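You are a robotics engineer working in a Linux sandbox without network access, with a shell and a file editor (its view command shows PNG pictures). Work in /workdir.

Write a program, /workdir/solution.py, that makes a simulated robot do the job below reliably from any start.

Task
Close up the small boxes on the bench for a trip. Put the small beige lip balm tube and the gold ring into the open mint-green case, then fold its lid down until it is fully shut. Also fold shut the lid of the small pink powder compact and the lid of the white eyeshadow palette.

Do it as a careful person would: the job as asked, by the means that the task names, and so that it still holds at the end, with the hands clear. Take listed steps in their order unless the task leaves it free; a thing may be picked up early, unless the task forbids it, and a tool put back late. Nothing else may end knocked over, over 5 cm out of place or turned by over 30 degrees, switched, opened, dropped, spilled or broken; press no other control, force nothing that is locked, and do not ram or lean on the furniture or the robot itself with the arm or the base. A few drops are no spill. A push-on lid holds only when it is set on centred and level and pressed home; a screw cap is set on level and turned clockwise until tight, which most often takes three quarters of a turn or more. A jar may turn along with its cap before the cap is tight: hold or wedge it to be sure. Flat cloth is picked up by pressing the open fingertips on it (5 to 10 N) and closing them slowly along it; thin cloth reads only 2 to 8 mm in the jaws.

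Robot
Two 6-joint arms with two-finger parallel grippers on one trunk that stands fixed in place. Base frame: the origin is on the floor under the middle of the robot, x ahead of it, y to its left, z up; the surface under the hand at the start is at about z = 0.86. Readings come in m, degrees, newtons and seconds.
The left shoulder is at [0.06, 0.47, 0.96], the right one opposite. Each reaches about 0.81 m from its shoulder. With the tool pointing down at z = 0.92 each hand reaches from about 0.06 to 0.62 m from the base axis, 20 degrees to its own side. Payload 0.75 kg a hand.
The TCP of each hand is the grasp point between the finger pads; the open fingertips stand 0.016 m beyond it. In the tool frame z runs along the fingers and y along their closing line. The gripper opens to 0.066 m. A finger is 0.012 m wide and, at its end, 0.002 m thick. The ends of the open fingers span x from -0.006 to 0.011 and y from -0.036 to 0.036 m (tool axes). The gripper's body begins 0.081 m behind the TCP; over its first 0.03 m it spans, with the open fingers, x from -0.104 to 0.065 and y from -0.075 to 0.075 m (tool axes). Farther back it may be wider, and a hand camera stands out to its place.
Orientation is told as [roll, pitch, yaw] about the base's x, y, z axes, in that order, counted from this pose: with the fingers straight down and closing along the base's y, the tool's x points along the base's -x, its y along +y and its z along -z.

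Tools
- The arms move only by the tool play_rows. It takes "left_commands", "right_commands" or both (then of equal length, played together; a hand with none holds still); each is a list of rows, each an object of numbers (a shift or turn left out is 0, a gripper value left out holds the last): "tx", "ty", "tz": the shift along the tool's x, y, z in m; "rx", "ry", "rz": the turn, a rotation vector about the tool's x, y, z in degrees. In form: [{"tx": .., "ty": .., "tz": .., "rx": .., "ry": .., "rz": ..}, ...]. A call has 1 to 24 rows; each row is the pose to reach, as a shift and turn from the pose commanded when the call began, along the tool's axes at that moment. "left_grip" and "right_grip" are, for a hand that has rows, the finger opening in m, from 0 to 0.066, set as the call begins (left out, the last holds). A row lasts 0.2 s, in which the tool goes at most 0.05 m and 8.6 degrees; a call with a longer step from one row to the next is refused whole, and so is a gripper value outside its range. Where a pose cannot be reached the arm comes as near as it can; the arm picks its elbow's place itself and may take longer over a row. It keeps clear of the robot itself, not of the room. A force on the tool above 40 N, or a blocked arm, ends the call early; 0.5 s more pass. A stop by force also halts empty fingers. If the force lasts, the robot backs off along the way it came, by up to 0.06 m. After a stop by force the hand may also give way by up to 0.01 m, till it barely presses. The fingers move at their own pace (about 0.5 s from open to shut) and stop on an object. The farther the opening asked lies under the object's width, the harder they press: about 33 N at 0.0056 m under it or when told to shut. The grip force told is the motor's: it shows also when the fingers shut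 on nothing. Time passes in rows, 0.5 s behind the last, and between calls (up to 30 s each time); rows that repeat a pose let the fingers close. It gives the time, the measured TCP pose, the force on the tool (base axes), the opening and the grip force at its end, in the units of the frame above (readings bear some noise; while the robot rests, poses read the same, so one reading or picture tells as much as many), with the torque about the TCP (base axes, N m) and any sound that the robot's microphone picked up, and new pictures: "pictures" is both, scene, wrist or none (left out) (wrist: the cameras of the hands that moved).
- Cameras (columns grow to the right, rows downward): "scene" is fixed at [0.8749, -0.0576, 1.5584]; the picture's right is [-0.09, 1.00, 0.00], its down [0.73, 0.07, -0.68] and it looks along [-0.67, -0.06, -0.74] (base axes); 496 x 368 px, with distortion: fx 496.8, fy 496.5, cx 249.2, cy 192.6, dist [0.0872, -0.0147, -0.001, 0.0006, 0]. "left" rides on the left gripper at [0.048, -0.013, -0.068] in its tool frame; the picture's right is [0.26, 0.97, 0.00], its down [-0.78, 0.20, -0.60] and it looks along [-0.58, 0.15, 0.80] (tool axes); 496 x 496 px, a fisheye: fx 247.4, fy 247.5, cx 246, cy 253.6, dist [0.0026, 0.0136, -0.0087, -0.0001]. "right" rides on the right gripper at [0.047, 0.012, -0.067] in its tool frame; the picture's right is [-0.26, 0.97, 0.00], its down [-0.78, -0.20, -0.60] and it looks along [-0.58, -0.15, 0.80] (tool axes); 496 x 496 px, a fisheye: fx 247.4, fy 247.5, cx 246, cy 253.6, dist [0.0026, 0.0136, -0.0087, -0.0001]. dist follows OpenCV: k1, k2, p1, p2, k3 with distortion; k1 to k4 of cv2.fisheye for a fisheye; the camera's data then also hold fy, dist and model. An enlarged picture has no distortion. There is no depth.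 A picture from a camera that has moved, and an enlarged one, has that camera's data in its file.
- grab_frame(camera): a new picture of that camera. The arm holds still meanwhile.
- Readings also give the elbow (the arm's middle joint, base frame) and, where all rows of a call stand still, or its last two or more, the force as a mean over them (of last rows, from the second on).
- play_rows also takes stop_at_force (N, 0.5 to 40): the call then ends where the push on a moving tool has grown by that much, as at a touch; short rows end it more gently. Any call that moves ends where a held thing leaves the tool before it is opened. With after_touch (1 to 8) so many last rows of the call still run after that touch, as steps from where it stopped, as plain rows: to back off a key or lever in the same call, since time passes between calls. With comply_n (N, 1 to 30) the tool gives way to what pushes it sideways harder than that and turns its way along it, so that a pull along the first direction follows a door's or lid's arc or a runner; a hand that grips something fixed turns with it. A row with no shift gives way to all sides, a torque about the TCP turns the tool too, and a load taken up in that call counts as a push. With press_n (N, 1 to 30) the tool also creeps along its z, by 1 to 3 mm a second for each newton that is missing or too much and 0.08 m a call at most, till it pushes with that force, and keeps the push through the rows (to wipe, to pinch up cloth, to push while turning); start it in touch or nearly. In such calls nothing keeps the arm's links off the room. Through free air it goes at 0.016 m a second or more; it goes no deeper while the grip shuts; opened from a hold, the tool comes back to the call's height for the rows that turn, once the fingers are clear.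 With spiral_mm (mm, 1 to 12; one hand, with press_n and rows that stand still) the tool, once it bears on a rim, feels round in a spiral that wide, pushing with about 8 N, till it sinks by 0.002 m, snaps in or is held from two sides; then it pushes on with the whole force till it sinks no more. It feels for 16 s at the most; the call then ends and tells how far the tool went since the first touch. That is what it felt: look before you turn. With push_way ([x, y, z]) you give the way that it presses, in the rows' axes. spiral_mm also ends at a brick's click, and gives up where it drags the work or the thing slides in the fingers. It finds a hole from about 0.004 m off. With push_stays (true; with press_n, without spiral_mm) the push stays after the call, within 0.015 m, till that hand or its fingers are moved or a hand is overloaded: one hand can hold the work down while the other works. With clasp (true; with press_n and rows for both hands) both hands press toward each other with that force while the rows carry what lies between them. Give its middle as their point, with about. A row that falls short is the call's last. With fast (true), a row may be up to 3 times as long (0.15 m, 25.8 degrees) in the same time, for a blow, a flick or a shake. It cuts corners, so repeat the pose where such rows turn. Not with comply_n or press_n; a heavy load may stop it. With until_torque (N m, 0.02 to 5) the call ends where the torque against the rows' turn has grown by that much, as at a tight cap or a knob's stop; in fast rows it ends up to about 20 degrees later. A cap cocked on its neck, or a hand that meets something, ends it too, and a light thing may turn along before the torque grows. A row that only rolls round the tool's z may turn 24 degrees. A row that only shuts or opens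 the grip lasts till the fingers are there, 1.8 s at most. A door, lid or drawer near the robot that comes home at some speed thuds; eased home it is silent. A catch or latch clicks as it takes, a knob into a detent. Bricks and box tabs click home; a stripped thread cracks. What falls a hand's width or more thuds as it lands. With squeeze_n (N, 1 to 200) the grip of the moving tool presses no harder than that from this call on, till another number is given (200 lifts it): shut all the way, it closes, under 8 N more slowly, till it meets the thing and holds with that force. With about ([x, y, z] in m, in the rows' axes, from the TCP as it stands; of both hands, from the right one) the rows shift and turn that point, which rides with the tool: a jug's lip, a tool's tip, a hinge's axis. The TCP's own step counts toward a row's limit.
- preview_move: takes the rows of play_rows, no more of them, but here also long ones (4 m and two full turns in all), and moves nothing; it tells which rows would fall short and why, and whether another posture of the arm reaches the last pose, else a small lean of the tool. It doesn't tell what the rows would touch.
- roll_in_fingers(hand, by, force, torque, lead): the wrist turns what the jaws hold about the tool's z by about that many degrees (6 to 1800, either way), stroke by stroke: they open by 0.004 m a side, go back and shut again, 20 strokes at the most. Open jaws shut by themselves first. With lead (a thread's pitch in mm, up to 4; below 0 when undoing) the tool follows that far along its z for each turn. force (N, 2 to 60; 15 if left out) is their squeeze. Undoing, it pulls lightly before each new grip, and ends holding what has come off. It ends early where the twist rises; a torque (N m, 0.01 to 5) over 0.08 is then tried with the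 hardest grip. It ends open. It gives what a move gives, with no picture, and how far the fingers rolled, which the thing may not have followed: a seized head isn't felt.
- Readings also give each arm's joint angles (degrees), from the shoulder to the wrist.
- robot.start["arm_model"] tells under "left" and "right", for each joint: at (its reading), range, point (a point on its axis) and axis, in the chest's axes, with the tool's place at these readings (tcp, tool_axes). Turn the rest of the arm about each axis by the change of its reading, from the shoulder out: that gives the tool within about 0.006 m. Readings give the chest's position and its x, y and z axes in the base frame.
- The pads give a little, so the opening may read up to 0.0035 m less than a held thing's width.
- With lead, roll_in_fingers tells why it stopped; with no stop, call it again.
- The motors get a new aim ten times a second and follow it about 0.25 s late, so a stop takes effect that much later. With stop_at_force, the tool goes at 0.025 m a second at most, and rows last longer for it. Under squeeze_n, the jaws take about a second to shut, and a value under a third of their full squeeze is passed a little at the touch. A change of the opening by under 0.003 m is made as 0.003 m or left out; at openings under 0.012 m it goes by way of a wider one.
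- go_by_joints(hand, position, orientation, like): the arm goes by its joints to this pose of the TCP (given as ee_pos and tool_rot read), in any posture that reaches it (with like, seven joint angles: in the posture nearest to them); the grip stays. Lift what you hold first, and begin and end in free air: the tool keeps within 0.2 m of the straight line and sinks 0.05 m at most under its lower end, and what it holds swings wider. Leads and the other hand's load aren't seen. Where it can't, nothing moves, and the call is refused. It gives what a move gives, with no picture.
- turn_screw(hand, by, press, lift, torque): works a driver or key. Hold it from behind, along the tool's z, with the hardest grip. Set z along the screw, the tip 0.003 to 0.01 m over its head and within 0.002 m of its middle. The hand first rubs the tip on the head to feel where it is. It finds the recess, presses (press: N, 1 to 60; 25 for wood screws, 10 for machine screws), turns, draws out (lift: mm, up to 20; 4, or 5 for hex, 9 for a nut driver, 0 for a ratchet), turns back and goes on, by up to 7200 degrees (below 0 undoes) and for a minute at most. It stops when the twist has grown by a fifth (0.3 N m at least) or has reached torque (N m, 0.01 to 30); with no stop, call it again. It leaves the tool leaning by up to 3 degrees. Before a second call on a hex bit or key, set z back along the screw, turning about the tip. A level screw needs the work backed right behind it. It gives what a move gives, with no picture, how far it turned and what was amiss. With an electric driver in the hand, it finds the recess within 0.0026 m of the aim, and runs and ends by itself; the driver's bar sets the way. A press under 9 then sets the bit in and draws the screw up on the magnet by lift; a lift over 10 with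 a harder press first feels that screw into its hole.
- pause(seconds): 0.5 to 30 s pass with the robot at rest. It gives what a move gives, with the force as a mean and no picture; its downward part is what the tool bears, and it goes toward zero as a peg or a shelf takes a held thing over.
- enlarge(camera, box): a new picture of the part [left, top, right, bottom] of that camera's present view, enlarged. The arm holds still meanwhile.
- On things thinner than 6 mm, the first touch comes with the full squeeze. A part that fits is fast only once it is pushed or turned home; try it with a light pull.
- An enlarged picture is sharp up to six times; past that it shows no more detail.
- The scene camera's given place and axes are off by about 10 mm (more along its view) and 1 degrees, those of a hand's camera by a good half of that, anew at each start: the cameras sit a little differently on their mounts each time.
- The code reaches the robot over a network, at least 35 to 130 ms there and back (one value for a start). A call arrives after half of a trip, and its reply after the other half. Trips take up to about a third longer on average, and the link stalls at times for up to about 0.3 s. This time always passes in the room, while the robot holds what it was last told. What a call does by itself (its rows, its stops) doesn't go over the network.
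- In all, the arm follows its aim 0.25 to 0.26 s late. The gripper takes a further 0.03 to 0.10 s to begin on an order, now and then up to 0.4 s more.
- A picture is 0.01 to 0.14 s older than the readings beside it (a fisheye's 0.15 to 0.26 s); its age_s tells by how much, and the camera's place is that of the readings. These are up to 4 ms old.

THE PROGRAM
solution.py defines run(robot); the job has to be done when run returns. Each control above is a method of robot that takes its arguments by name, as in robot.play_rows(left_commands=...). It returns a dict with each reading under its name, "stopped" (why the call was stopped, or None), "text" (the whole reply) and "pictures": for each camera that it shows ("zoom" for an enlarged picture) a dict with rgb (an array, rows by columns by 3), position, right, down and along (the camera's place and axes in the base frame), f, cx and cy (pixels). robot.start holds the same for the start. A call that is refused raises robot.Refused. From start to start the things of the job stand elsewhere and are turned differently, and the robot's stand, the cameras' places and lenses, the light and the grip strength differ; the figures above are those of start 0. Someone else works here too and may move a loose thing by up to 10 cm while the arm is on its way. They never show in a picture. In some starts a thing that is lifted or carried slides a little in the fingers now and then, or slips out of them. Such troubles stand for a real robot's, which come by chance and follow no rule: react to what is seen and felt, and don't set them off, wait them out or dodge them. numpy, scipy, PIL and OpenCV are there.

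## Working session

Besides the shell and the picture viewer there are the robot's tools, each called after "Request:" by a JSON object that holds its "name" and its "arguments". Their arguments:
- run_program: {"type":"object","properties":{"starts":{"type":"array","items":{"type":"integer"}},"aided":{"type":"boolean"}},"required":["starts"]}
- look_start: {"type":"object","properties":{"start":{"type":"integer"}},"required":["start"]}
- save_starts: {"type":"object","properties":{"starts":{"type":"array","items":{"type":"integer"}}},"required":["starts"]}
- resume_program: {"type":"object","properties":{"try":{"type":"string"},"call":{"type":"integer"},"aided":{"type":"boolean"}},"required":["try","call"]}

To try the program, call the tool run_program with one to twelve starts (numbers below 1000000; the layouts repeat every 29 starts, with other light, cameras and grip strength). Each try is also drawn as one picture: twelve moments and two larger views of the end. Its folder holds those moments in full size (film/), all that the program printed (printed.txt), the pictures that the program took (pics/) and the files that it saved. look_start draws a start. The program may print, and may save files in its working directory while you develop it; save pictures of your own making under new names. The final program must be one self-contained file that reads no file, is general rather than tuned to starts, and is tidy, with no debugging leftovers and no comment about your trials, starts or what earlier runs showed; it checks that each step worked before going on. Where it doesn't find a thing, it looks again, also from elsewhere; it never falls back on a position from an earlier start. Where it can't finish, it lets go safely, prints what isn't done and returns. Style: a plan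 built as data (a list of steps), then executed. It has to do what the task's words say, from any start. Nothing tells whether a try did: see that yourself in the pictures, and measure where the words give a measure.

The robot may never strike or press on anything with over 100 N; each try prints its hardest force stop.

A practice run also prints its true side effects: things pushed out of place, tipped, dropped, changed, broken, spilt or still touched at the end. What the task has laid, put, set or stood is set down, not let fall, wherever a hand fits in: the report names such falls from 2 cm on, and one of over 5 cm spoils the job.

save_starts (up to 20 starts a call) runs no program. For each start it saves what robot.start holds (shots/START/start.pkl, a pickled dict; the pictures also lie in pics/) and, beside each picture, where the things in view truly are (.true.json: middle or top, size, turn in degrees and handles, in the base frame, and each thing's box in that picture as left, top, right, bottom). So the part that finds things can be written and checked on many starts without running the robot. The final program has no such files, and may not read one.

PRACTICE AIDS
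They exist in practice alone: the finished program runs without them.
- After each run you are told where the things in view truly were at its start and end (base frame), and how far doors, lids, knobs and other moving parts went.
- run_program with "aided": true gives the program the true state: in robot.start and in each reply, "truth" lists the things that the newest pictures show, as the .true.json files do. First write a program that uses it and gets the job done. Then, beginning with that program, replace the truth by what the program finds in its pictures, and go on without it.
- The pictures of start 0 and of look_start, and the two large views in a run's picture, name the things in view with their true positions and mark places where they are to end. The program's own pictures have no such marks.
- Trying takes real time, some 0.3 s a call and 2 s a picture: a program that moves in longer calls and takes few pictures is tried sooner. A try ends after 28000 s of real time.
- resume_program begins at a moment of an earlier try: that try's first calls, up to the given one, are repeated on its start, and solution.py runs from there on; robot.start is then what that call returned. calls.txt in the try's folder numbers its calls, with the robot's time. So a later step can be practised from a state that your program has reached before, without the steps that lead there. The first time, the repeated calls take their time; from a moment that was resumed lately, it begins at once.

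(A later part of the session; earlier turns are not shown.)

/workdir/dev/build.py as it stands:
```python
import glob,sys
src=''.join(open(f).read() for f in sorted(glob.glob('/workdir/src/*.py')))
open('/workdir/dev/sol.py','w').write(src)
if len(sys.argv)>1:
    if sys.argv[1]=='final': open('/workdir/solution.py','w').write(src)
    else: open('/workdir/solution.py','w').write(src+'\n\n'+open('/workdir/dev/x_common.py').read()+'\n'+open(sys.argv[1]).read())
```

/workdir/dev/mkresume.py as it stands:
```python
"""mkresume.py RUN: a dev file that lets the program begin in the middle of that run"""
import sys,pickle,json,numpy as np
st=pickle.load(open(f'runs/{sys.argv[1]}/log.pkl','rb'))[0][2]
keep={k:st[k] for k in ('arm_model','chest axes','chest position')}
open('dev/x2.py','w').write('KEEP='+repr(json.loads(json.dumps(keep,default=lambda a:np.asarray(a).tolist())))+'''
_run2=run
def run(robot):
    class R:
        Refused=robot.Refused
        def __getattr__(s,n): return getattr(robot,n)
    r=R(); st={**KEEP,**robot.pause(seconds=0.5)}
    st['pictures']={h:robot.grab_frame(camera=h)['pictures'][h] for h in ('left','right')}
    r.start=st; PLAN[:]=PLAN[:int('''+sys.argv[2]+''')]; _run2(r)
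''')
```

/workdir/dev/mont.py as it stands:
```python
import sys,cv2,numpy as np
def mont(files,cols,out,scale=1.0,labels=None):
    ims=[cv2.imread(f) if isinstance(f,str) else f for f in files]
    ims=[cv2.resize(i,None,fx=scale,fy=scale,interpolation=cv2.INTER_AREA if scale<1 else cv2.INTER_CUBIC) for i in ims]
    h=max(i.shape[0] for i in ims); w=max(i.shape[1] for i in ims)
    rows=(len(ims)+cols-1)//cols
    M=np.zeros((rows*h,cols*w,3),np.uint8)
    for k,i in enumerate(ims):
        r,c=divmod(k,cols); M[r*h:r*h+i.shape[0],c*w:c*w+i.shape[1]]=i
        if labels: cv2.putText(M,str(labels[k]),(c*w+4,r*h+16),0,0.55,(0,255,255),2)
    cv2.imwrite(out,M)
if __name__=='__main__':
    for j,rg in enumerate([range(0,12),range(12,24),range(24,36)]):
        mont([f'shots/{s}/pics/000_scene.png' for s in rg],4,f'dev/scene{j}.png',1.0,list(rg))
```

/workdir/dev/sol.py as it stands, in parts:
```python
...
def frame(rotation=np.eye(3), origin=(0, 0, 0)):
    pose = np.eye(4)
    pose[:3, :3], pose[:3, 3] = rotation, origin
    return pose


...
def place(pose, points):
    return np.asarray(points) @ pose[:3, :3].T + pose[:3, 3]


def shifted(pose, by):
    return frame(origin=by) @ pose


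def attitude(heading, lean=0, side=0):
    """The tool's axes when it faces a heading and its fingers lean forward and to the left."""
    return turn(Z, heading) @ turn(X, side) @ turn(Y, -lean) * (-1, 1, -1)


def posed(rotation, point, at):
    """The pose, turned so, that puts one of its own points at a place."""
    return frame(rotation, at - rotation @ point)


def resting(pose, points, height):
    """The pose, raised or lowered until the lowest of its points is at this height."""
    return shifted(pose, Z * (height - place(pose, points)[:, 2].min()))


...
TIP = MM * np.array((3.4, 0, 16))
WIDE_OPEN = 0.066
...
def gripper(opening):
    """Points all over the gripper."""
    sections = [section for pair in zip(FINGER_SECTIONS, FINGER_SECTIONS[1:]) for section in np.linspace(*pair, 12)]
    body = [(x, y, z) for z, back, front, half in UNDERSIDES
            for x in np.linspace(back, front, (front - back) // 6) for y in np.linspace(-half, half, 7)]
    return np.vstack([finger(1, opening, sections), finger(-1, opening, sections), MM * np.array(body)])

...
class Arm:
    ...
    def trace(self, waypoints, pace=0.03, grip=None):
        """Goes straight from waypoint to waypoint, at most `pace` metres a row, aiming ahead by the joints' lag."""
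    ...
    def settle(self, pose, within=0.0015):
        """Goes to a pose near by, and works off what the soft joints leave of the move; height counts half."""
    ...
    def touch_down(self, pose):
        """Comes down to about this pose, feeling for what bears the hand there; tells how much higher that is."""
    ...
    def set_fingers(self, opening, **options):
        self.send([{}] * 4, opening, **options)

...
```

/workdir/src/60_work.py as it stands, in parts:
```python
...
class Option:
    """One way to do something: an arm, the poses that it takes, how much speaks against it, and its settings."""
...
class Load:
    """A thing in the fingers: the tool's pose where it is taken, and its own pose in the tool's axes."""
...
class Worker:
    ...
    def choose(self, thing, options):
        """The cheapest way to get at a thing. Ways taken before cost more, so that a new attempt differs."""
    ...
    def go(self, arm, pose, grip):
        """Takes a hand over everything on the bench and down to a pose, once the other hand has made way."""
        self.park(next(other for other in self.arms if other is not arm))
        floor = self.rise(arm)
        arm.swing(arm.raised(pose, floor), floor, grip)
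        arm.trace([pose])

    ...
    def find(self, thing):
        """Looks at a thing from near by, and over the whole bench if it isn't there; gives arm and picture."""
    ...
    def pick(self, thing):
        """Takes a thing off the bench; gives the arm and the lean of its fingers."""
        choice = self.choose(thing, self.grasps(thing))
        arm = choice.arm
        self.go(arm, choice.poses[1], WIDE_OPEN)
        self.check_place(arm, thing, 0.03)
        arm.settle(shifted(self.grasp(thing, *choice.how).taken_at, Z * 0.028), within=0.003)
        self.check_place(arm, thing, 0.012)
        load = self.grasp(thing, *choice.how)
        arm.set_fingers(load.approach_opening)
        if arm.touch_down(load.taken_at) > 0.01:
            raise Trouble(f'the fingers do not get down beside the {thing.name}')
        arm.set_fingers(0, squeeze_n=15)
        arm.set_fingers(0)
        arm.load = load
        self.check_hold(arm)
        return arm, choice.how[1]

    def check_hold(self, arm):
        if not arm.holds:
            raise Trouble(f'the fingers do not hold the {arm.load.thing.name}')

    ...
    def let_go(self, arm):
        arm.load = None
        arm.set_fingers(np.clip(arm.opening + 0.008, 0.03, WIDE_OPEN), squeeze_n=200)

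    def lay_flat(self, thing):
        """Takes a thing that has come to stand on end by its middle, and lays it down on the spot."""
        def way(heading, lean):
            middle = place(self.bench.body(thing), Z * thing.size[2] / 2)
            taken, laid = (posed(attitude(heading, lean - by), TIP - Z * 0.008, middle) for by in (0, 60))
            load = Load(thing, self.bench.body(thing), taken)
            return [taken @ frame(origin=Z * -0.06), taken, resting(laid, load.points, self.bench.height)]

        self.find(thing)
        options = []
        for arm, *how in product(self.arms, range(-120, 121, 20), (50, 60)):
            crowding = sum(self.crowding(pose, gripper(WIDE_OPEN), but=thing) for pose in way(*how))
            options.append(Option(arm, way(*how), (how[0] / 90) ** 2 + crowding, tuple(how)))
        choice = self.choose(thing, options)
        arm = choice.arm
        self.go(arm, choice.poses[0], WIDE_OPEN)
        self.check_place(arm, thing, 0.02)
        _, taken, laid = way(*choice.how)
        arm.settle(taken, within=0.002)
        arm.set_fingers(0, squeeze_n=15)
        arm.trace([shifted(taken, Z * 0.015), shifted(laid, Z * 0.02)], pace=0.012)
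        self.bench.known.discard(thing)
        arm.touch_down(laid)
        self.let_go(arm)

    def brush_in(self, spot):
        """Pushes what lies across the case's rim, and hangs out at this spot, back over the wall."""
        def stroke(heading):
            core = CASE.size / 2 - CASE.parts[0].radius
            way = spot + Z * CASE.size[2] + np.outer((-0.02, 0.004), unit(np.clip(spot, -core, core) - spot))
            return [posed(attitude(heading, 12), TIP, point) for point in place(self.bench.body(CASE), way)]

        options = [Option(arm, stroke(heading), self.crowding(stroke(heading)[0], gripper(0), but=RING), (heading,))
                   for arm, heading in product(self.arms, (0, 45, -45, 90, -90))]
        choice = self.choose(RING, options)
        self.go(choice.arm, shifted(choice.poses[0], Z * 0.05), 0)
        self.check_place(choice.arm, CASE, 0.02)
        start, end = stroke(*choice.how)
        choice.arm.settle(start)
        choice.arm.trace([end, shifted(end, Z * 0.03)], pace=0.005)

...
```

```bash
cd /workdir; grep -B4 TROUBLE runs/026_start4/notes.txt | cut -c1-120 | head -18; K=$(grep TROUBLE runs/026_start4/notes.txt | head -4 | sed 's/^\[\([0-9]*\)\].*/\1/' | paste -sd,); python3 dev/rl.py "026_start4:$K" | cut -c1-120 | awk '/^026/{n=0} n++<3'
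```

```text
[80] look r lip  ok 0.83F 2s h1.1 |lip  -6 2 h29
[83] look r lip  ok 0.78 4s h0.8 |lip  -6 2 h32
[83]   lay_flat: r (0, 60) cost 0.0 awk 0.0
[87] look r lip  NO 0.36F 2s h0.6 |lip  -6 1 h33
[87] TROUBLE the lip balm tube is not where it was
--
[139] look l lip  NO 0.41F 1s h0.3
[143] look r lip  ok 0.84F 2s h0.4 |lip  -6 2 h97
[143]   lay_flat: r (20, 60) cost 0.0 awk 0.0
[147] look r lip  NO 0.50 1s h0.4 |lip  -6 2 h97
[147] TROUBLE the lip balm tube is not where it was
--
[199] look l lip  NO 0.50F 1s h-0.6
[203] look r lip  ok 0.74 1s h-0.7 |lip  -5 3 h96
[203]   lay_flat: r (40, 50) cost 0.2 awk 0.2
[207] look r lip  NO 0.37F 2s h-0.5 |lip  -5 3 h96
[207] TROUBLE the lip balm tube is not where it was
--
026_start4:87,147,207,269 87 lip balm tube False
       False 0.16 [22] [139] [139] 0.2 [-0.045, 0.004, 8.871, 0.0]
     F False 0.36 [21] [59] [113] 0.4 [-0.076, -0.088, 59.397, 0.0]
026_start4:87,147,207,269 147 lip balm tube False
       False 0.5 [47] [94] [94] 1.7 [-0.002, 0.001, 0.602, 0.0]
     F False 0.4 [34] [84] [84] 0.1 [0.02, -0.019, -1.422, 0.0]
026_start4:87,147,207,269 207 lip balm tube False
       False 0.3 [28] [92] [92] 0.6 [-0.001, 0.0, 10.603, 0.0]
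     F False 0.34 [22] [64] [71] 0.3 [-0.084, 0.096, 77.315, 0.0]
026_start4:87,147,207,269 269 lip balm tube False
       False 0.17 [24] [140] [140] 0.1 [-0.049, -0.019, 2.585, 0.0]
     F False 0.35 [25] [72] [250] 0.0 [-0.079, -0.086, 13.327, 0.0]
```

View /workdir/dev/m.png

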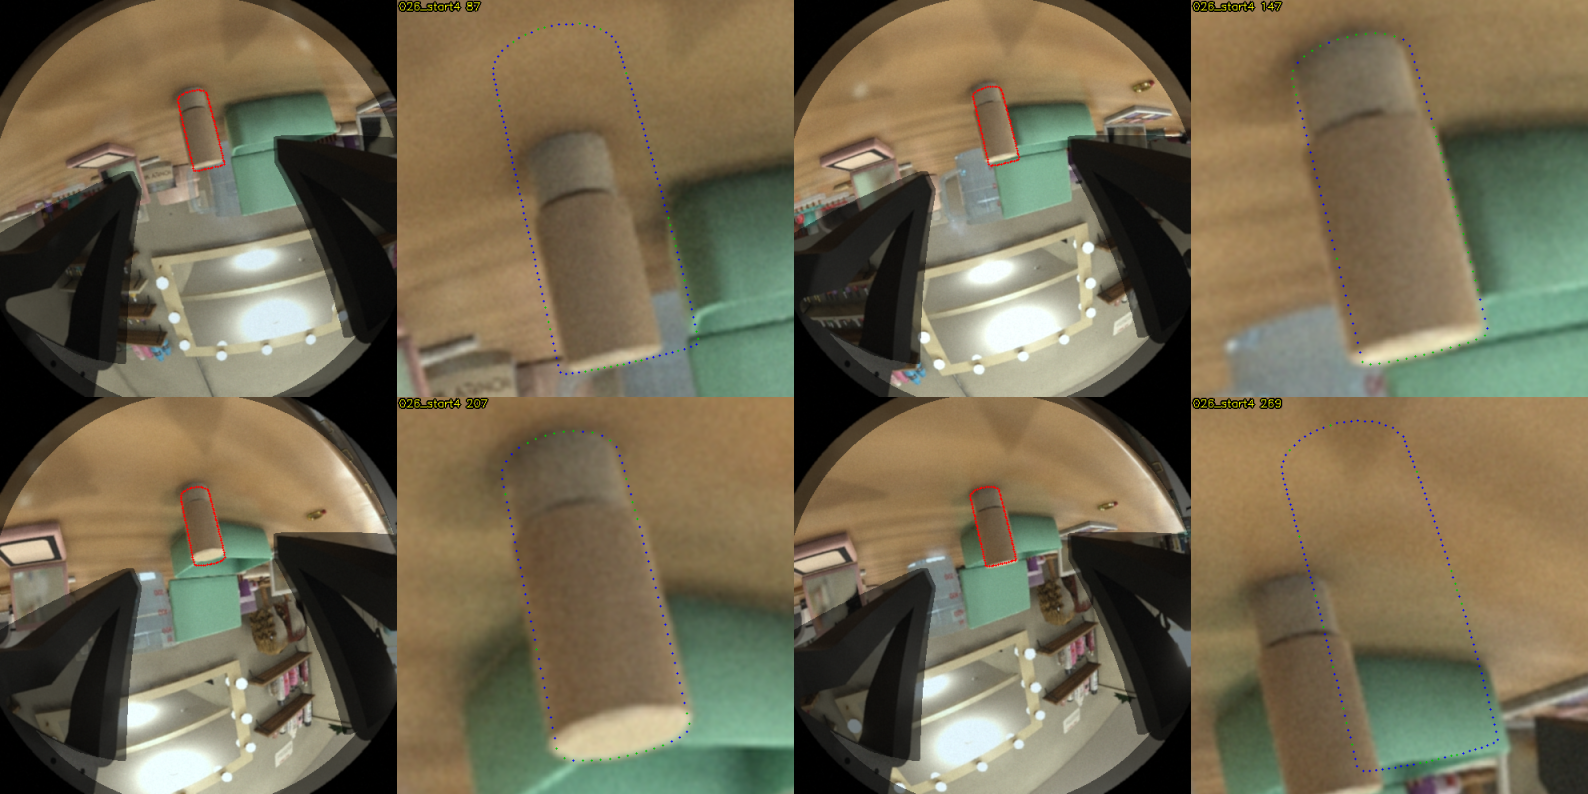

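```bash
cd /workdir; python3 - <<'E'
p='src/60_work.py'; s=open(p).read()
i=s.index("    def lay_flat("); j=s.index("    def brush_in(")
s=s[:i]+'''    def lay_flat(self, thing):
        """Takes a thing that has come to stand on end by its middle, and lays it down on the spot."""
        self.find(thing)
        body, options = self.bench.body(thing), []
        middle = place(body, Z * thing.size[2] / 2)
        for arm, heading, lean in product(self.arms, range(-120, 121, 20), (50, 60)):
            taken, laid = (posed(attitude(heading, lean - by), TIP - Z * 0.008, middle) for by in (0, 60))
            laid = resting(laid, Load(thing, body, taken).points, self.bench.height)
            poses = [taken @ frame(origin=Z * -0.05), taken, laid]
            crowding = sum(self.crowding(pose, gripper(WIDE_OPEN), but=thing) for pose in poses)
            options.append(Option(arm, poses, (heading / 90) ** 2 + crowding, (heading, lean)))
        choice = self.choose(thing, options)
        arm, (before, taken, laid) = choice.arm, choice.poses
        self.go(arm, before, WIDE_OPEN)
        arm.settle(taken, within=0.002)
        self.bench.known.discard(thing)
        self.take_hold(arm, Load(thing, body, taken))
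        arm.trace([shifted(taken, Z * 0.015), shifted(laid, Z * 0.02)], pace=0.012)
        arm.touch_down(laid)
        self.let_go(arm)

'''+s[j:]
a='''        arm.set_fingers(0, squeeze_n=15)
        arm.set_fingers(0)
        arm.load = load
        self.check_hold(arm)
        return arm, choice.how[1]
'''
assert a in s
s=s.replace(a,'''        self.take_hold(arm, load)
        return arm, choice.how[1]

    def take_hold(self, arm, load):
        arm.set_fingers(0, squeeze_n=15)
        arm.set_fingers(0)
        arm.load = load
        self.check_hold(arm)
''')
open(p,'w').write(s)
E
python3 dev/build.py dev/x2.py
```

```text
(no output)
```

Request:
{"name": "resume_program", "arguments": {"try": "024_start4", "call": 56, "aided": true}}

```text
start 4: the program ran to its end; ended at 420 s after 158 calls; force stops 0; side effects: none; picture: runs/027_start4/film.png
truly, at the start (base frame, m): lip balm tube middle [0.25, -0.082, 0.87], turned -90.0 degrees; denture case middle [0.35, 0.0, 0.88], turned -90.0 degrees; ring middle [0.258, 0.08, 0.863], turned -90.0 degrees; denture case lid middle [0.398, 0.0, 0.938], turned to 100.0 degrees (shut 0.0, open 105.0); pink powder compact lid middle [0.389, -0.2, 0.901], turned to 100.0 degrees (shut 0.0, open 115.0); white eyeshadow palette lid middle [0.394, 0.2, 0.905], turned to 100.0 degrees (shut 0.0, open 115.0); eyeshadow palette middle [0.35, 0.2, 0.865], turned -90.0 degrees; powder compact middle [0.35, -0.2, 0.865], turned -90.0 degrees; gel brush middle [0.475, -0.245, 0.865], turned -86.0 degrees; straightening brush middle [0.5, 0.175, 0.877], turned -84.0 degrees; measuring jug middle [0.518, -0.071, 0.925], turned -120.0 degrees; honey wax tin middle [0.571, -0.244, 0.89], turned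 -110.0 degrees; pendant middle [0.605, 0.11, 0.864], turned 82.0 degrees; nail tip stand middle [0.5, -0.42, 0.873], turned -90.0 degrees; heated roller middle [0.6, 0.27, 0.891], turned -90.0 degrees; heated roller middle [0.62, 0.22, 0.891], turned -90.0 degrees
truly, at the end (base frame, m): lip balm tube middle [0.35, 0.016, 0.874], turned -180.0 degrees; denture case middle [0.351, -0.004, 0.88], turned -90.0 degrees; ring middle [0.258, 0.08, 0.863], turned -90.0 degrees; denture case lid middle [0.399, -0.004, 0.938], turned to 100.0 degrees (shut 0.0, open 105.0); pink powder compact lid middle [0.389, -0.2, 0.901], turned to 100.0 degrees (shut 0.0, open 115.0); white eyeshadow palette lid middle [0.394, 0.2, 0.905], turned to 100.0 degrees (shut 0.0, open 115.0); curling wand switch middle [0.498, 0.483, 0.896], slid to -0.0 (shut 0.0, open 0.012); nail tip stand middle [0.5, -0.42, 0.873], turned -90.0 degrees; curling wand middle [0.495, 0.535, 0.877], turned 93.0 degrees; buffing bit middle [0.503, -0.505, 0.871], turned to 0.0 degrees (shut 0.0, open 360.0); eyeshadow palette middle [0.35, 0.2, 0.865], turned -90.0 degrees; powder compact middle [0.35, -0.2, 0.865], turned -90.0 degrees; nail buffer middle [0.489, -0.585, 0.872], turned 80.0 degrees; gel brush middle [0.475, -0.245, 0.865], turned -86.0 degrees; nail tip stand middle [0.59, -0.41, 0.873], turned -86.0 degrees; nail polish cap middle [0.58, -0.61, 0.919], turned -74.0 degrees
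truly, parts that move: denture case lid turns from 0 (shut) to 105 (open) degrees: 100 at the start, 100 to 100 on the way, 100 at the end; pink powder compact lid turns from 0 (shut) to 115 (open) degrees: 100 at the start, 100 to 100 on the way, 100 at the end; white eyeshadow palette lid turns from 0 (shut) to 115 (open) degrees: 100 at the start, 100 to 100 on the way, 100 at the end; straightening brush switch slides from 0 (shut) to 12 (open) mm: 0 at the start, 0 to 0 on the way, 0 at the end; wax warmer dial turns from 0 (shut) to 140 (open) degrees: 0 at the start, 0 to 0 on the way, 0 at the end; buffing bit turns from 0 (shut) to 360 (open) degrees: 0 at the start, 0 to 0 on the way, 0 at the end; nail buffer switch slides from 0 (shut) to 12 (open) mm: 0 at the start, 0 to 0 on the way, 0 at the end; curling wand switch slides from 0 (shut) to 12 (open) mm: -0 at the start, -0 to -0 on the way, -0 at the end
All done.
```

```bash
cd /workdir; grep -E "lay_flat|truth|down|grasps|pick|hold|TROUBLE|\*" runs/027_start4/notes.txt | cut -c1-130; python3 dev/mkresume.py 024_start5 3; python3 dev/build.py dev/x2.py
```

```text
[83]   lay_flat: r (0, 60) cost 0.0 awk 0.0
[89]   hold 0.0208
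[90]   truth: lip balm tube [ 0.277 -0.074  0.886] -> [ 0.279 -0.073  0.903] yaw -180.0
[91]   truth: lip balm tube [ 0.279 -0.073  0.903] -> [ 0.28  -0.076  0.895] yaw -180.0
[93]   truth: lip balm tube [ 0.28  -0.076  0.895] -> [ 0.28  -0.075  0.883] yaw -180.0
[94]   down r off [ 0.9 -1.2 -1.2] open 0.0198
[95]   truth: lip balm tube [ 0.28  -0.075  0.883] -> [ 0.286 -0.074  0.87 ] yaw -172.0
[124]   pick: r (np.int64(180), 12) cost 1.0 awk 1.0
[135]   down r off [ 0.6  0.7 -1.1] open 0.0468
[137]   hold 0.0221
[138]   truth: lip balm tube [ 0.286 -0.074  0.87 ] -> [ 0.286 -0.073  0.915] yaw -171.0
[139]   truth: lip balm tube [ 0.286 -0.073  0.915] -> [0.35  0.017 0.927] yaw -179.0
[139]   hold 0.0221
[141]   truth: lip balm tube [0.35  0.017 0.927] -> [0.353 0.016 0.92 ] yaw -180.0
[142]   truth: lip balm tube [0.353 0.016 0.92 ] -> [0.352 0.017 0.901] yaw -180.0
[143]   truth: lip balm tube [0.352 0.017 0.901] -> [0.35  0.018 0.888] yaw -180.0
[145]   truth: lip balm tube [0.35  0.018 0.888] -> [0.35  0.018 0.876] yaw -180.0
[146]   down r off [-1.2  0.9 -0.2] open 0.0218
```

Request:
{"name": "resume_program", "arguments": {"try": "024_start5", "call": 71, "aided": true}}

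```text
start 5: the program ran to its end; ended at 262 s after 70 calls; force stops 0; side effects: none; picture: runs/028_start5/film.png
truly, at the start (base frame, m): lip balm tube middle [0.35, -0.132, 0.87], turned -90.0 degrees; denture case middle [0.45, -0.05, 0.88], turned -90.0 degrees; ring middle [0.358, 0.03, 0.863], turned -90.0 degrees; denture case lid middle [0.498, -0.05, 0.938], turned to 100.0 degrees (shut 0.0, open 105.0); pink powder compact lid middle [0.489, -0.25, 0.901], turned to 100.0 degrees (shut 0.0, open 115.0); white eyeshadow palette lid middle [0.494, 0.15, 0.905], turned to 100.0 degrees (shut 0.0, open 115.0); powder compact middle [0.45, -0.25, 0.865], turned -90.0 degrees; eyeshadow palette middle [0.45, 0.15, 0.865], turned -90.0 degrees; gel brush middle [0.575, -0.295, 0.865], turned -86.0 degrees; measuring jug middle [0.618, -0.12, 0.925], turned -120.0 degrees; straightening brush middle [0.599, 0.125, 0.877], turned -84.0 degrees; honey wax tin middle [0.671, -0.294, 0.89], turned -110.0 degrees; nail tip stand middle [0.6, -0.47, 0.873], turned -90.0 degrees
truly, at the end (base frame, m): lip balm tube middle [0.456, -0.068, 0.874], turned 3.0 degrees; denture case middle [0.449, -0.044, 0.88], turned -89.0 degrees; ring middle [0.436, -0.007, 0.867], turned -75.0 degrees; denture case lid middle [0.448, -0.044, 0.904], turned to -0.0 degrees (shut 0.0, open 105.0); pink powder compact lid middle [0.489, -0.25, 0.901], turned to 100.0 degrees (shut 0.0, open 115.0); white eyeshadow palette lid middle [0.494, 0.15, 0.905], turned to 100.0 degrees (shut 0.0, open 115.0); powder compact middle [0.45, -0.25, 0.865], turned -90.0 degrees; curling wand middle [0.595, 0.485, 0.877], turned 93.0 degrees; gel brush middle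 [0.575, -0.295, 0.865], turned -86.0 degrees; nail tip stand middle [0.6, -0.47, 0.873], turned -90.0 degrees; eyeshadow palette middle [0.45, 0.15, 0.865], turned -90.0 degrees; buffing bit middle [0.603, -0.555, 0.871], turned to 0.0 degrees (shut 0.0, open 360.0); nail buffer middle [0.589, -0.635, 0.872], turned 80.0 degrees
truly, parts that move: denture case lid turns from 0 (shut) to 105 (open) degrees: 100 at the start, -0 to 100 on the way, -0 at the end; pink powder compact lid turns from 0 (shut) to 115 (open) degrees: 100 at the start, 100 to 100 on the way, 100 at the end; white eyeshadow palette lid turns from 0 (shut) to 115 (open) degrees: 100 at the start, 100 to 100 on the way, 100 at the end; ultrasonic start button slides from 0 (shut) to 3 (open) mm: -0 at the start, -0 to -0 on the way, -0 at the end; wax warmer dial turns from 0 (shut) to 140 (open) degrees: 0 at the start, 0 to 0 on the way, 0 at the end; buffing bit turns from 0 (shut) to 360 (open) degrees: 0 at the start, 0 to 0 on the way, 0 at the end; ultrasonic cleaner lid turns from 0 (shut) to 100 (open) degrees: -0 at the start, -0 to -0 on the way, -0 at the end; straightening brush switch slides from 0 (shut) to 12 (open) mm: 0 at the start, 0 to 0 on the way, 0 at the end
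All done.
```

```bash
cd /workdir; python3 dev/build.py dev/x0.py; cp -r src /tmp/src_029
```

```text
(no output)
```

Request:
{"name": "run_program", "arguments": {"starts": [208,209,210,211,212,213,214,215,216,217,218,219]}}

```text
start 208: the program ran to its end; ended at 357 s after 221 calls; force stops 0; side effects: none; picture: runs/029_start208/film.png
truly, at the start (base frame, m): lip balm tube middle [0.35, -0.132, 0.87], turned -90.0 degrees; denture case middle [0.45, -0.05, 0.88], turned -90.0 degrees; ring middle [0.358, 0.03, 0.863], turned -90.0 degrees; denture case lid middle [0.498, -0.05, 0.938], turned to 100.0 degrees (shut 0.0, open 105.0); pink powder compact lid middle [0.489, -0.25, 0.901], turned to 100.0 degrees (shut 0.0, open 115.0); white eyeshadow palette lid middle [0.494, 0.15, 0.905], turned to 100.0 degrees (shut 0.0, open 115.0); eyeshadow palette middle [0.45, 0.15, 0.865], turned -90.0 degrees; powder compact middle [0.45, -0.25, 0.865], turned -90.0 degrees; straightening brush switch middle [0.594, 0.18, 0.89], slid to 0.0 (shut 0.0, open 0.012); straightening brush middle [0.6, 0.125, 0.877], turned -84.0 degrees; measuring jug middle [0.618, -0.121, 0.925], turned -120.0 degrees; gel brush middle [0.575, -0.295, 0.865], turned -86.0 degrees
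truly, at the end (base frame, m): denture case middle [0.448, -0.042, 0.88], turned -92.0 degrees; denture case lid middle [0.447, -0.042, 0.904], turned to -0.0 degrees (shut 0.0, open 105.0); pink powder compact lid middle [0.443, -0.25, 0.873], turned to -0.0 degrees (shut 0.0, open 115.0); white eyeshadow palette lid middle [0.446, 0.149, 0.873], turned to -0.0 degrees (shut 0.0, open 115.0); powder compact middle [0.444, -0.25, 0.865], turned -90.0 degrees; curling wand middle [0.595, 0.485, 0.877], turned 93.0 degrees; eyeshadow palette middle [0.447, 0.149, 0.865], turned -90.0 degrees; gel brush middle [0.575, -0.295, 0.865], turned -86.0 degrees; nail tip stand middle [0.6, -0.47, 0.873], turned -90.0 degrees; buffing bit middle [0.603, -0.555, 0.871], turned to 0.0 degrees (shut 0.0, open 360.0); nail buffer middle [0.589, -0.635, 0.872], turned 80.0 degrees
truly, parts that move: denture case lid turns from 0 (shut) to 105 (open) degrees: 100 at the start, -0 to 100.1 on the way, -0 at the end; pink powder compact lid turns from 0 (shut) to 115 (open) degrees: 100 at the start, -0 to 100 on the way, -0 at the end; white eyeshadow palette lid turns from 0 (shut) to 115 (open) degrees: 100 at the start, -0 to 100 on the way, -0 at the end; straightening brush switch slides from 0 (shut) to 12 (open) mm: 0 at the start, 0 to 0 on the way, 0 at the end; curling wand switch slides from 0 (shut) to 12 (open) mm: -0 at the start, -0 to -0 on the way, -0 at the end; ultrasonic start button slides from 0 (shut) to 3 (open) mm: -0 at the start, -0 to -0 on the way, -0 at the end; buffing bit turns from 0 (shut) to 360 (open) degrees: 0 at the start, 0 to 0 on the way, 0 at the end; nail buffer switch slides from 0 (shut) to 12 (open) mm: 0 at the start, 0 to 0 on the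 way, 0 at the end
put the ring into the case: the gold ring is not where it was
All done.

start 209: the program ran to its end; ended at 337 s after 225 calls; force stops 1, the hardest at 40 N; side effects: none; picture: runs/029_start209/film.png
truly, at the start (base frame, m): lip balm tube middle [0.25, -0.132, 0.87], turned -90.0 degrees; denture case middle [0.35, -0.05, 0.88], turned -90.0 degrees; ring middle [0.258, 0.03, 0.863], turned -90.0 degrees; denture case lid middle [0.398, -0.05, 0.938], turned to 100.0 degrees (shut 0.0, open 105.0); pink powder compact lid middle [0.389, -0.25, 0.901], turned to 100.0 degrees (shut 0.0, open 115.0); white eyeshadow palette lid middle [0.394, 0.15, 0.905], turned to 100.0 degrees (shut 0.0, open 115.0); powder compact middle [0.35, -0.25, 0.865], turned -90.0 degrees; eyeshadow palette middle [0.35, 0.15, 0.865], turned -90.0 degrees; measuring jug middle [0.518, -0.12, 0.925], turned -120.0 degrees; straightening brush middle [0.499, 0.125, 0.877], turned -84.0 degrees; gel brush middle [0.475, -0.295, 0.865], turned -86.0 degrees; straightening brush switch middle [0.494, 0.18, 0.89], slid to 0.0 (shut 0.0, open 0.012); honey wax tin middle [0.571, -0.294, 0.89], turned -110.0 degrees; pendant middle [0.605, 0.06, 0.864], turned 82.0 degrees; heated roller middle [0.62, 0.17, 0.891], turned -90.0 degrees; heated roller middle [0.6, 0.22, 0.891], turned -90.0 degrees
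truly, at the end (base frame, m): denture case middle [0.353, -0.059, 0.88], turned -90.0 degrees; denture case lid middle [0.352, -0.059, 0.904], turned to -0.0 degrees (shut 0.0, open 105.0); pink powder compact lid middle [0.339, -0.253, 0.873], turned to -0.0 degrees (shut 0.0, open 115.0); white eyeshadow palette lid middle [0.345, 0.147, 0.873], turned to -0.0 degrees (shut 0.0, open 115.0); curling wand switch middle [0.498, 0.433, 0.896], slid to -0.0 (shut 0.0, open 0.012); powder compact middle [0.34, -0.253, 0.865], turned -88.0 degrees; curling wand middle [0.495, 0.485, 0.877], turned 93.0 degrees; nail tip stand middle [0.5, -0.47, 0.873], turned -90.0 degrees; gel brush middle [0.475, -0.295, 0.865], turned -86.0 degrees; buffing bit middle [0.503, -0.555, 0.871], turned to 0.0 degrees (shut 0.0, open 360.0); eyeshadow palette middle [0.346, 0.147, 0.865], turned -91.0 degrees; straightening brush switch middle [0.494, 0.18, 0.89], slid to 0.0 (shut 0.0, open 0.012); nail buffer middle [0.489, -0.635, 0.872], turned 80.0 degrees; nail tip stand middle [0.59, -0.46, 0.873], turned -86.0 degrees; honey wax tin middle [0.571, -0.294, 0.89], turned -110.0 degrees; heated roller middle [0.6, 0.22, 0.891], turned -90.0 degrees
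truly, parts that move: denture case lid turns from 0 (shut) to 105 (open) degrees: 100 at the start, -0 to 100.6 on the way, -0 at the end; pink powder compact lid turns from 0 (shut) to 115 (open) degrees: 100 at the start, -0 to 100 on the way, -0 at the end; white eyeshadow palette lid turns from 0 (shut) to 115 (open) degrees: 100 at the start, -0 to 100 on the way, -0 at the end; straightening brush switch slides from 0 (shut) to 12 (open) mm: 0 at the start, 0 to 0 on the way, 0 at the end; ultrasonic start button slides from 0 (shut) to 3 (open) mm: -0 at the start, -0 to -0 on the way, -0 at the end; curling wand switch slides from 0 (shut) to 12 (open) mm: -0 at the start, -0 to -0 on the way, -0 at the end; ultrasonic cleaner lid turns from 0 (shut) to 100 (open) degrees: -0 at the start, -0 to -0 on the way, -0 at the end; buffing bit turns from 0 (shut) to 360 (open) degrees: 0 at the start, 0 to 0 on the way, 0 at the end
put the ring into the case: the gold ring is not where it was
[137]   * ['heard: click', 'stopped in row 8 (right hand): the force on the tool passed its limit at 40 N (the readings are from after the stop); the commanded pose is now the me']
shut the case: stopped in row 8 (right hand): the force on the tool passed its limit at 40 N (the readings are from after the stop); the commanded pose is now the measured one
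All done.

start 210: the program ran to its end; ended at 360 s after 217 calls; force stops 0; side effects: none; picture: runs/029_start210/film.png
truly, at the start (base frame, m): lip balm tube middle [0.35, -0.082, 0.87], turned -90.0 degrees; denture case middle [0.45, 0.0, 0.88], turned -90.0 degrees; ring middle [0.358, 0.08, 0.863], turned -90.0 degrees; denture case lid middle [0.498, 0.0, 0.938], turned to 100.0 degrees (shut 0.0, open 105.0); pink powder compact lid middle [0.489, -0.2, 0.901], turned to 100.0 degrees (shut 0.0, open 115.0); white eyeshadow palette lid middle [0.494, 0.2, 0.905], turned to 100.0 degrees (shut 0.0, open 115.0); eyeshadow palette middle [0.45, 0.2, 0.865], turned -90.0 degrees; powder compact middle [0.45, -0.2, 0.865], turned -90.0 degrees; straightening brush middle [0.599, 0.175, 0.877], turned -84.0 degrees; gel brush middle [0.575, -0.245, 0.865], turned -86.0 degrees; measuring jug middle [0.618, -0.07, 0.925], turned -120.0 degrees
truly, at the end (base frame, m): denture case middle [0.447, -0.002, 0.88], turned -91.0 degrees; denture case lid middle [0.446, -0.002, 0.904], turned to -0.0 degrees (shut 0.0, open 105.0); pink powder compact lid middle [0.445, -0.199, 0.873], turned to -0.0 degrees (shut 0.0, open 115.0); white eyeshadow palette lid middle [0.446, 0.2, 0.873], turned to -0.0 degrees (shut 0.0, open 115.0); eyeshadow palette middle [0.447, 0.2, 0.865], turned -89.0 degrees; powder compact middle [0.446, -0.199, 0.865], turned -89.0 degrees; curling wand switch middle [0.598, 0.483, 0.896], slid to -0.0 (shut 0.0, open 0.012); curling wand middle [0.595, 0.535, 0.877], turned 93.0 degrees; nail tip stand middle [0.6, -0.42, 0.873], turned -90.0 degrees; buffing bit middle [0.603, -0.505, 0.871], turned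 to 0.0 degrees (shut 0.0, open 360.0); straightening brush switch middle [0.594, 0.23, 0.89], slid to 0.0 (shut 0.0, open 0.012); gel brush middle [0.575, -0.245, 0.865], turned -86.0 degrees; nail buffer middle [0.589, -0.585, 0.872], turned 80.0 degrees
truly, parts that move: denture case lid turns from 0 (shut) to 105 (open) degrees: 100 at the start, -0 to 100.1 on the way, -0 at the end; pink powder compact lid turns from 0 (shut) to 115 (open) degrees: 100 at the start, -0 to 100.1 on the way, -0 at the end; white eyeshadow palette lid turns from 0 (shut) to 115 (open) degrees: 100 at the start, -0 to 100.2 on the way, -0 at the end; curling wand switch slides from 0 (shut) to 12 (open) mm: -0 at the start, -0 to -0 on the way, -0 at the end; straightening brush switch slides from 0 (shut) to 12 (open) mm: 0 at the start, 0 to 0 on the way, 0 at the end; ultrasonic start button slides from 0 (shut) to 3 (open) mm: -0 at the start, -0 to -0 on the way, -0 at the end; buffing bit turns from 0 (shut) to 360 (open) degrees: 0 at the start, 0 to 0 on the way, 0 at the end; nail buffer switch slides from 0 (shut) to 12 (open) mm: 0 at the start, 0 to 0 on the way, 0 at the end
All done.

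start 211: the program ran to its end; ended at 324 s after 210 calls; force stops 0; side effects: none; picture: runs/029_start211/film.png
truly, at the start (base frame, m): lip balm tube middle [0.25, -0.132, 0.87], turned -90.0 degrees; denture case middle [0.35, -0.05, 0.88], turned -90.0 degrees; ring middle [0.258, 0.03, 0.863], turned -90.0 degrees; denture case lid middle [0.398, -0.05, 0.938], turned to 100.0 degrees (shut 0.0, open 105.0); pink powder compact lid middle [0.389, -0.25, 0.901], turned to 100.0 degrees (shut 0.0, open 115.0); white eyeshadow palette lid middle [0.394, 0.15, 0.905], turned to 100.0 degrees (shut 0.0, open 115.0); eyeshadow palette middle [0.35, 0.15, 0.865], turned -90.0 degrees; powder compact middle [0.35, -0.25, 0.865], turned -90.0 degrees; measuring jug middle [0.518, -0.121, 0.925], turned -120.0 degrees; straightening brush middle [0.5, 0.125, 0.877], turned -84.0 degrees; straightening brush switch middle [0.494, 0.18, 0.89], slid to 0.0 (shut 0.0, open 0.012); gel brush middle [0.475, -0.295, 0.865], turned -86.0 degrees; honey wax tin middle [0.571, -0.294, 0.89], turned -110.0 degrees; pendant middle [0.605, 0.06, 0.864], turned 82.0 degrees; heated roller middle [0.62, 0.17, 0.891], turned -90.0 degrees; heated roller middle [0.6, 0.22, 0.891], turned -90.0 degrees
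truly, at the end (base frame, m): denture case middle [0.343, -0.054, 0.88], turned -91.0 degrees; denture case lid middle [0.342, -0.054, 0.904], turned to -0.0 degrees (shut 0.0, open 105.0); pink powder compact lid middle [0.342, -0.255, 0.873], turned to -0.0 degrees (shut 0.0, open 115.0); white eyeshadow palette lid middle [0.349, 0.152, 0.873], turned to -0.0 degrees (shut 0.0, open 115.0); powder compact middle [0.343, -0.255, 0.865], turned -88.0 degrees; curling wand middle [0.495, 0.485, 0.877], turned 93.0 degrees; nail tip stand middle [0.5, -0.47, 0.873], turned -90.0 degrees; gel brush middle [0.475, -0.295, 0.865], turned -86.0 degrees; buffing bit middle [0.503, -0.555, 0.871], turned to 0.0 degrees (shut 0.0, open 360.0); eyeshadow palette middle [0.35, 0.152, 0.865], turned -90.0 degrees; nail buffer middle [0.489, -0.635, 0.872], turned 80.0 degrees; nail tip stand middle [0.59, -0.46, 0.873], turned -86.0 degrees; straightening brush switch middle [0.494, 0.18, 0.89], slid to 0.0 (shut 0.0, open 0.012); honey wax tin middle [0.571, -0.294, 0.89], turned -110.0 degrees; nail gel pot middle [0.63, -0.375, 0.871], turned -90.0 degrees; nail polish cap middle [0.61, -0.61, 0.919], turned -91.0 degrees
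truly, parts that move: denture case lid turns from 0 (shut) to 105 (open) degrees: 100 at the start, -0 to 100.1 on the way, -0 at the end; pink powder compact lid turns from 0 (shut) to 115 (open) degrees: 100 at the start, -0 to 100 on the way, -0 at the end; white eyeshadow palette lid turns from 0 (shut) to 115 (open) degrees: 100 at the start, -0 to 100 on the way, -0 at the end; straightening brush switch slides from 0 (shut) to 12 (open) mm: 0 at the start, 0 to 0 on the way, 0 at the end; ultrasonic start button slides from 0 (shut) to 3 (open) mm: -0 at the start, -0 to -0 on the way, -0 at the end; curling wand switch slides from 0 (shut) to 12 (open) mm: -0 at the start, -0 to -0 on the way, -0 at the end; buffing bit turns from 0 (shut) to 360 (open) degrees: 0 at the start, 0 to 0 on the way, 0 at the end; nail buffer switch slides from 0 (shut) to 12 (open) mm: 0 at the start, 0 to 0 on the way, 0 at the end
All done.

start 212: the program ran to its end; ended at 397 s after 236 calls; force stops 0; side effects: none; picture: runs/029_start212/film.png
truly, at the start (base frame, m): lip balm tube middle [0.3, -0.082, 0.87], turned -90.0 degrees; denture case middle [0.4, 0.0, 0.88], turned -90.0 degrees; ring middle [0.308, 0.08, 0.863], turned -90.0 degrees; denture case lid middle [0.448, 0.0, 0.938], turned to 100.0 degrees (shut 0.0, open 105.0); pink powder compact lid middle [0.439, -0.2, 0.901], turned to 100.0 degrees (shut 0.0, open 115.0); white eyeshadow palette lid middle [0.444, 0.2, 0.905], turned to 100.0 degrees (shut 0.0, open 115.0); eyeshadow palette middle [0.4, 0.2, 0.865], turned -90.0 degrees; powder compact middle [0.4, -0.2, 0.865], turned -90.0 degrees; straightening brush middle [0.55, 0.175, 0.877], turned -84.0 degrees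; measuring jug middle [0.568, -0.071, 0.925], turned -120.0 degrees; gel brush middle [0.525, -0.245, 0.865], turned -86.0 degrees; heated roller middle [0.65, 0.27, 0.891], turned -90.0 degrees; heated roller middle [0.67, 0.22, 0.891], turned -90.0 degrees; pendant middle [0.655, 0.11, 0.864], turned 82.0 degrees; honey wax tin middle [0.621, -0.244, 0.89], turned -110.0 degrees
truly, at the end (base frame, m): denture case middle [0.404, 0.0, 0.88], turned -91.0 degrees; denture case lid middle [0.403, 0.0, 0.904], turned to -0.0 degrees (shut 0.0, open 105.0); pink powder compact lid middle [0.395, -0.202, 0.873], turned to -0.0 degrees (shut 0.0, open 115.0); white eyeshadow palette lid middle [0.4, 0.201, 0.873], turned to -0.0 degrees (shut 0.0, open 115.0); powder compact middle [0.396, -0.202, 0.865], turned -89.0 degrees; eyeshadow palette middle [0.401, 0.201, 0.865], turned -91.0 degrees; nail tip stand middle [0.55, -0.42, 0.873], turned -90.0 degrees; curling wand middle [0.545, 0.535, 0.877], turned 93.0 degrees; buffing bit middle [0.553, -0.505, 0.871], turned to 0.0 degrees (shut 0.0, open 360.0); nail buffer middle [0.539, -0.585, 0.872], turned 80.0 degrees; gel brush middle [0.525, -0.245, 0.865], turned -86.0 degrees; straightening brush switch middle [0.544, 0.23, 0.89], slid to 0.0 (shut 0.0, open 0.012); nail tip stand middle [0.64, -0.41, 0.873], turned -86.0 degrees; nail polish cap middle [0.63, -0.61, 0.919], turned -74.0 degrees; nail polish cap middle [0.66, -0.56, 0.919], turned -91.0 degrees
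truly, parts that move: denture case lid turns from 0 (shut) to 105 (open) degrees: 100 at the start, -0 to 100.1 on the way, -0 at the end; pink powder compact lid turns from 0 (shut) to 115 (open) degrees: 100 at the start, -0 to 100 on the way, -0 at the end; white eyeshadow palette lid turns from 0 (shut) to 115 (open) degrees: 100 at the start, -0 to 100 on the way, -0 at the end; wax warmer dial turns from 0 (shut) to 140 (open) degrees: 0 at the start, 0 to 0 on the way, 0 at the end; straightening brush switch slides from 0 (shut) to 12 (open) mm: 0 at the start, 0 to 0 on the way, 0 at the end; buffing bit turns from 0 (shut) to 360 (open) degrees: 0 at the start, 0 to 0 on the way, 0 at the end; curling wand switch slides from 0 (shut) to 12 (open) mm: -0 at the start, -0 to -0 on the way, -0 at the end; ultrasonic cleaner lid turns from 0 (shut) to 100 (open) degrees: -0 at the start, -0 to -0 on the way, -0 at the end
put the ring into the case: the gold ring is not where it was
All done.

start 213: the program ran to its end; ended at 345 s after 209 calls; force stops 0; side effects: none; picture: runs/029_start213/film.png
truly, at the start (base frame, m): lip balm tube middle [0.35, -0.132, 0.87], turned -90.0 degrees; denture case middle [0.45, -0.05, 0.88], turned -90.0 degrees; ring middle [0.358, 0.03, 0.863], turned -90.0 degrees; denture case lid middle [0.498, -0.05, 0.938], turned to 100.0 degrees (shut 0.0, open 105.0); pink powder compact lid middle [0.489, -0.25, 0.901], turned to 100.0 degrees (shut 0.0, open 115.0); white eyeshadow palette lid middle [0.494, 0.15, 0.905], turned to 100.0 degrees (shut 0.0, open 115.0); eyeshadow palette middle [0.45, 0.15, 0.865], turned -90.0 degrees; powder compact middle [0.45, -0.25, 0.865], turned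 -90.0 degrees; straightening brush switch middle [0.594, 0.18, 0.89], slid to 0.0 (shut 0.0, open 0.012); measuring jug middle [0.618, -0.121, 0.925], turned -120.0 degrees; straightening brush middle [0.6, 0.125, 0.877], turned -84.0 degrees; gel brush middle [0.575, -0.295, 0.865], turned -86.0 degrees; honey wax tin middle [0.671, -0.294, 0.89], turned -110.0 degrees
truly, at the end (base frame, m): denture case middle [0.451, -0.052, 0.88], turned -90.0 degrees; denture case lid middle [0.45, -0.052, 0.904], turned to -0.0 degrees (shut 0.0, open 105.0); pink powder compact lid middle [0.44, -0.252, 0.873], turned to -0.0 degrees (shut 0.0, open 115.0); white eyeshadow palette lid middle [0.446, 0.149, 0.873], turned to -0.0 degrees (shut 0.0, open 115.0); powder compact middle [0.441, -0.252, 0.865], turned -89.0 degrees; curling wand middle [0.595, 0.485, 0.877], turned 93.0 degrees; eyeshadow palette middle [0.447, 0.149, 0.865], turned -91.0 degrees; nail tip stand middle [0.6, -0.47, 0.873], turned -90.0 degrees; gel brush middle [0.575, -0.295, 0.865], turned -86.0 degrees; buffing bit middle [0.603, -0.555, 0.871], turned to 0.0 degrees (shut 0.0, open 360.0); nail buffer middle [0.589, -0.635, 0.872], turned 80.0 degrees; straightening brush switch middle [0.594, 0.18, 0.89], slid to 0.0 (shut 0.0, open 0.012)
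truly, parts that move: denture case lid turns from 0 (shut) to 105 (open) degrees: 100 at the start, -0 to 100.1 on the way, -0 at the end; pink powder compact lid turns from 0 (shut) to 115 (open) degrees: 100 at the start, -0 to 100 on the way, -0 at the end; white eyeshadow palette lid turns from 0 (shut) to 115 (open) degrees: 100 at the start, -0 to 100 on the way, -0 at the end; straightening brush switch slides from 0 (shut) to 12 (open) mm: 0 at the start, 0 to 0 on the way, 0 at the end; curling wand switch slides from 0 (shut) to 12 (open) mm: -0 at the start, -0 to -0 on the way, -0 at the end; ultrasonic start button slides from 0 (shut) to 3 (open) mm: -0 at the start, -0 to -0 on the way, -0 at the end; buffing bit turns from 0 (shut) to 360 (open) degrees: 0 at the start, 0 to 0 on the way, 0 at the end; nail buffer switch slides from 0 (shut) to 12 (open) mm: 0 at the start, 0 to 0 on the way, 0 at the end
All done.

start 214: the program ran to its end; ended at 332 s after 215 calls; force stops 0; side effects: none; picture: runs/029_start214/film.png
truly, at the start (base frame, m): lip balm tube middle [0.35, -0.032, 0.87], turned -90.0 degrees; denture case middle [0.45, 0.05, 0.88], turned -90.0 degrees; ring middle [0.358, 0.13, 0.863], turned -90.0 degrees; denture case lid middle [0.498, 0.05, 0.938], turned to 100.0 degrees (shut 0.0, open 105.0); pink powder compact lid middle [0.489, -0.15, 0.901], turned to 100.0 degrees (shut 0.0, open 115.0); white eyeshadow palette lid middle [0.494, 0.25, 0.905], turned to 100.0 degrees (shut 0.0, open 115.0); eyeshadow palette middle [0.45, 0.25, 0.865], turned -90.0 degrees; powder compact middle [0.45, -0.15, 0.865], turned -90.0 degrees; straightening brush switch middle [0.594, 0.28, 0.89], slid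 to 0.0 (shut 0.0, open 0.012); straightening brush middle [0.599, 0.225, 0.877], turned -84.0 degrees; gel brush middle [0.575, -0.195, 0.865], turned -86.0 degrees; measuring jug middle [0.618, -0.02, 0.925], turned -120.0 degrees
truly, at the end (base frame, m): denture case middle [0.449, 0.052, 0.88], turned -88.0 degrees; denture case lid middle [0.448, 0.052, 0.904], turned to -0.0 degrees (shut 0.0, open 105.0); pink powder compact lid middle [0.443, -0.149, 0.873], turned to -0.0 degrees (shut 0.0, open 115.0); white eyeshadow palette lid middle [0.447, 0.251, 0.873], turned to -0.0 degrees (shut 0.0, open 115.0); eyeshadow palette middle [0.448, 0.251, 0.865], turned -90.0 degrees; straightening brush switch middle [0.594, 0.28, 0.89], slid to 0.0 (shut 0.0, open 0.012); powder compact middle [0.444, -0.149, 0.865], turned -88.0 degrees; buffing bit middle [0.603, -0.455, 0.871], turned to 0.0 degrees (shut 0.0, open 360.0); nail buffer middle [0.589, -0.535, 0.872], turned 80.0 degrees; nail tip stand middle [0.6, -0.37, 0.873], turned -90.0 degrees; curling wand middle [0.595, 0.585, 0.877], turned 93.0 degrees
truly, parts that move: denture case lid turns from 0 (shut) to 105 (open) degrees: 100 at the start, -0 to 100.1 on the way, -0 at the end; pink powder compact lid turns from 0 (shut) to 115 (open) degrees: 100 at the start, -0 to 100.3 on the way, -0 at the end; white eyeshadow palette lid turns from 0 (shut) to 115 (open) degrees: 100 at the start, -0 to 100 on the way, -0 at the end; straightening brush switch slides from 0 (shut) to 12 (open) mm: 0 at the start, 0 to 0 on the way, 0 at the end; buffing bit turns from 0 (shut) to 360 (open) degrees: 0 at the start, 0 to 0 on the way, 0 at the end; nail buffer switch slides from 0 (shut) to 12 (open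) mm: 0 at the start, 0 to 0 on the way, 0 at the end; ultrasonic cleaner lid turns from 0 (shut) to 100 (open) degrees: -0 at the start, -0 to -0 on the way, -0 at the end; ultrasonic start button slides from 0 (shut) to 3 (open) mm: -0 at the start, -0 to -0 on the way, -0 at the end
All done.

start 215: the program ran to its end; ended at 322 s after 214 calls; force stops 0; side effects: none; picture: runs/029_start215/film.png
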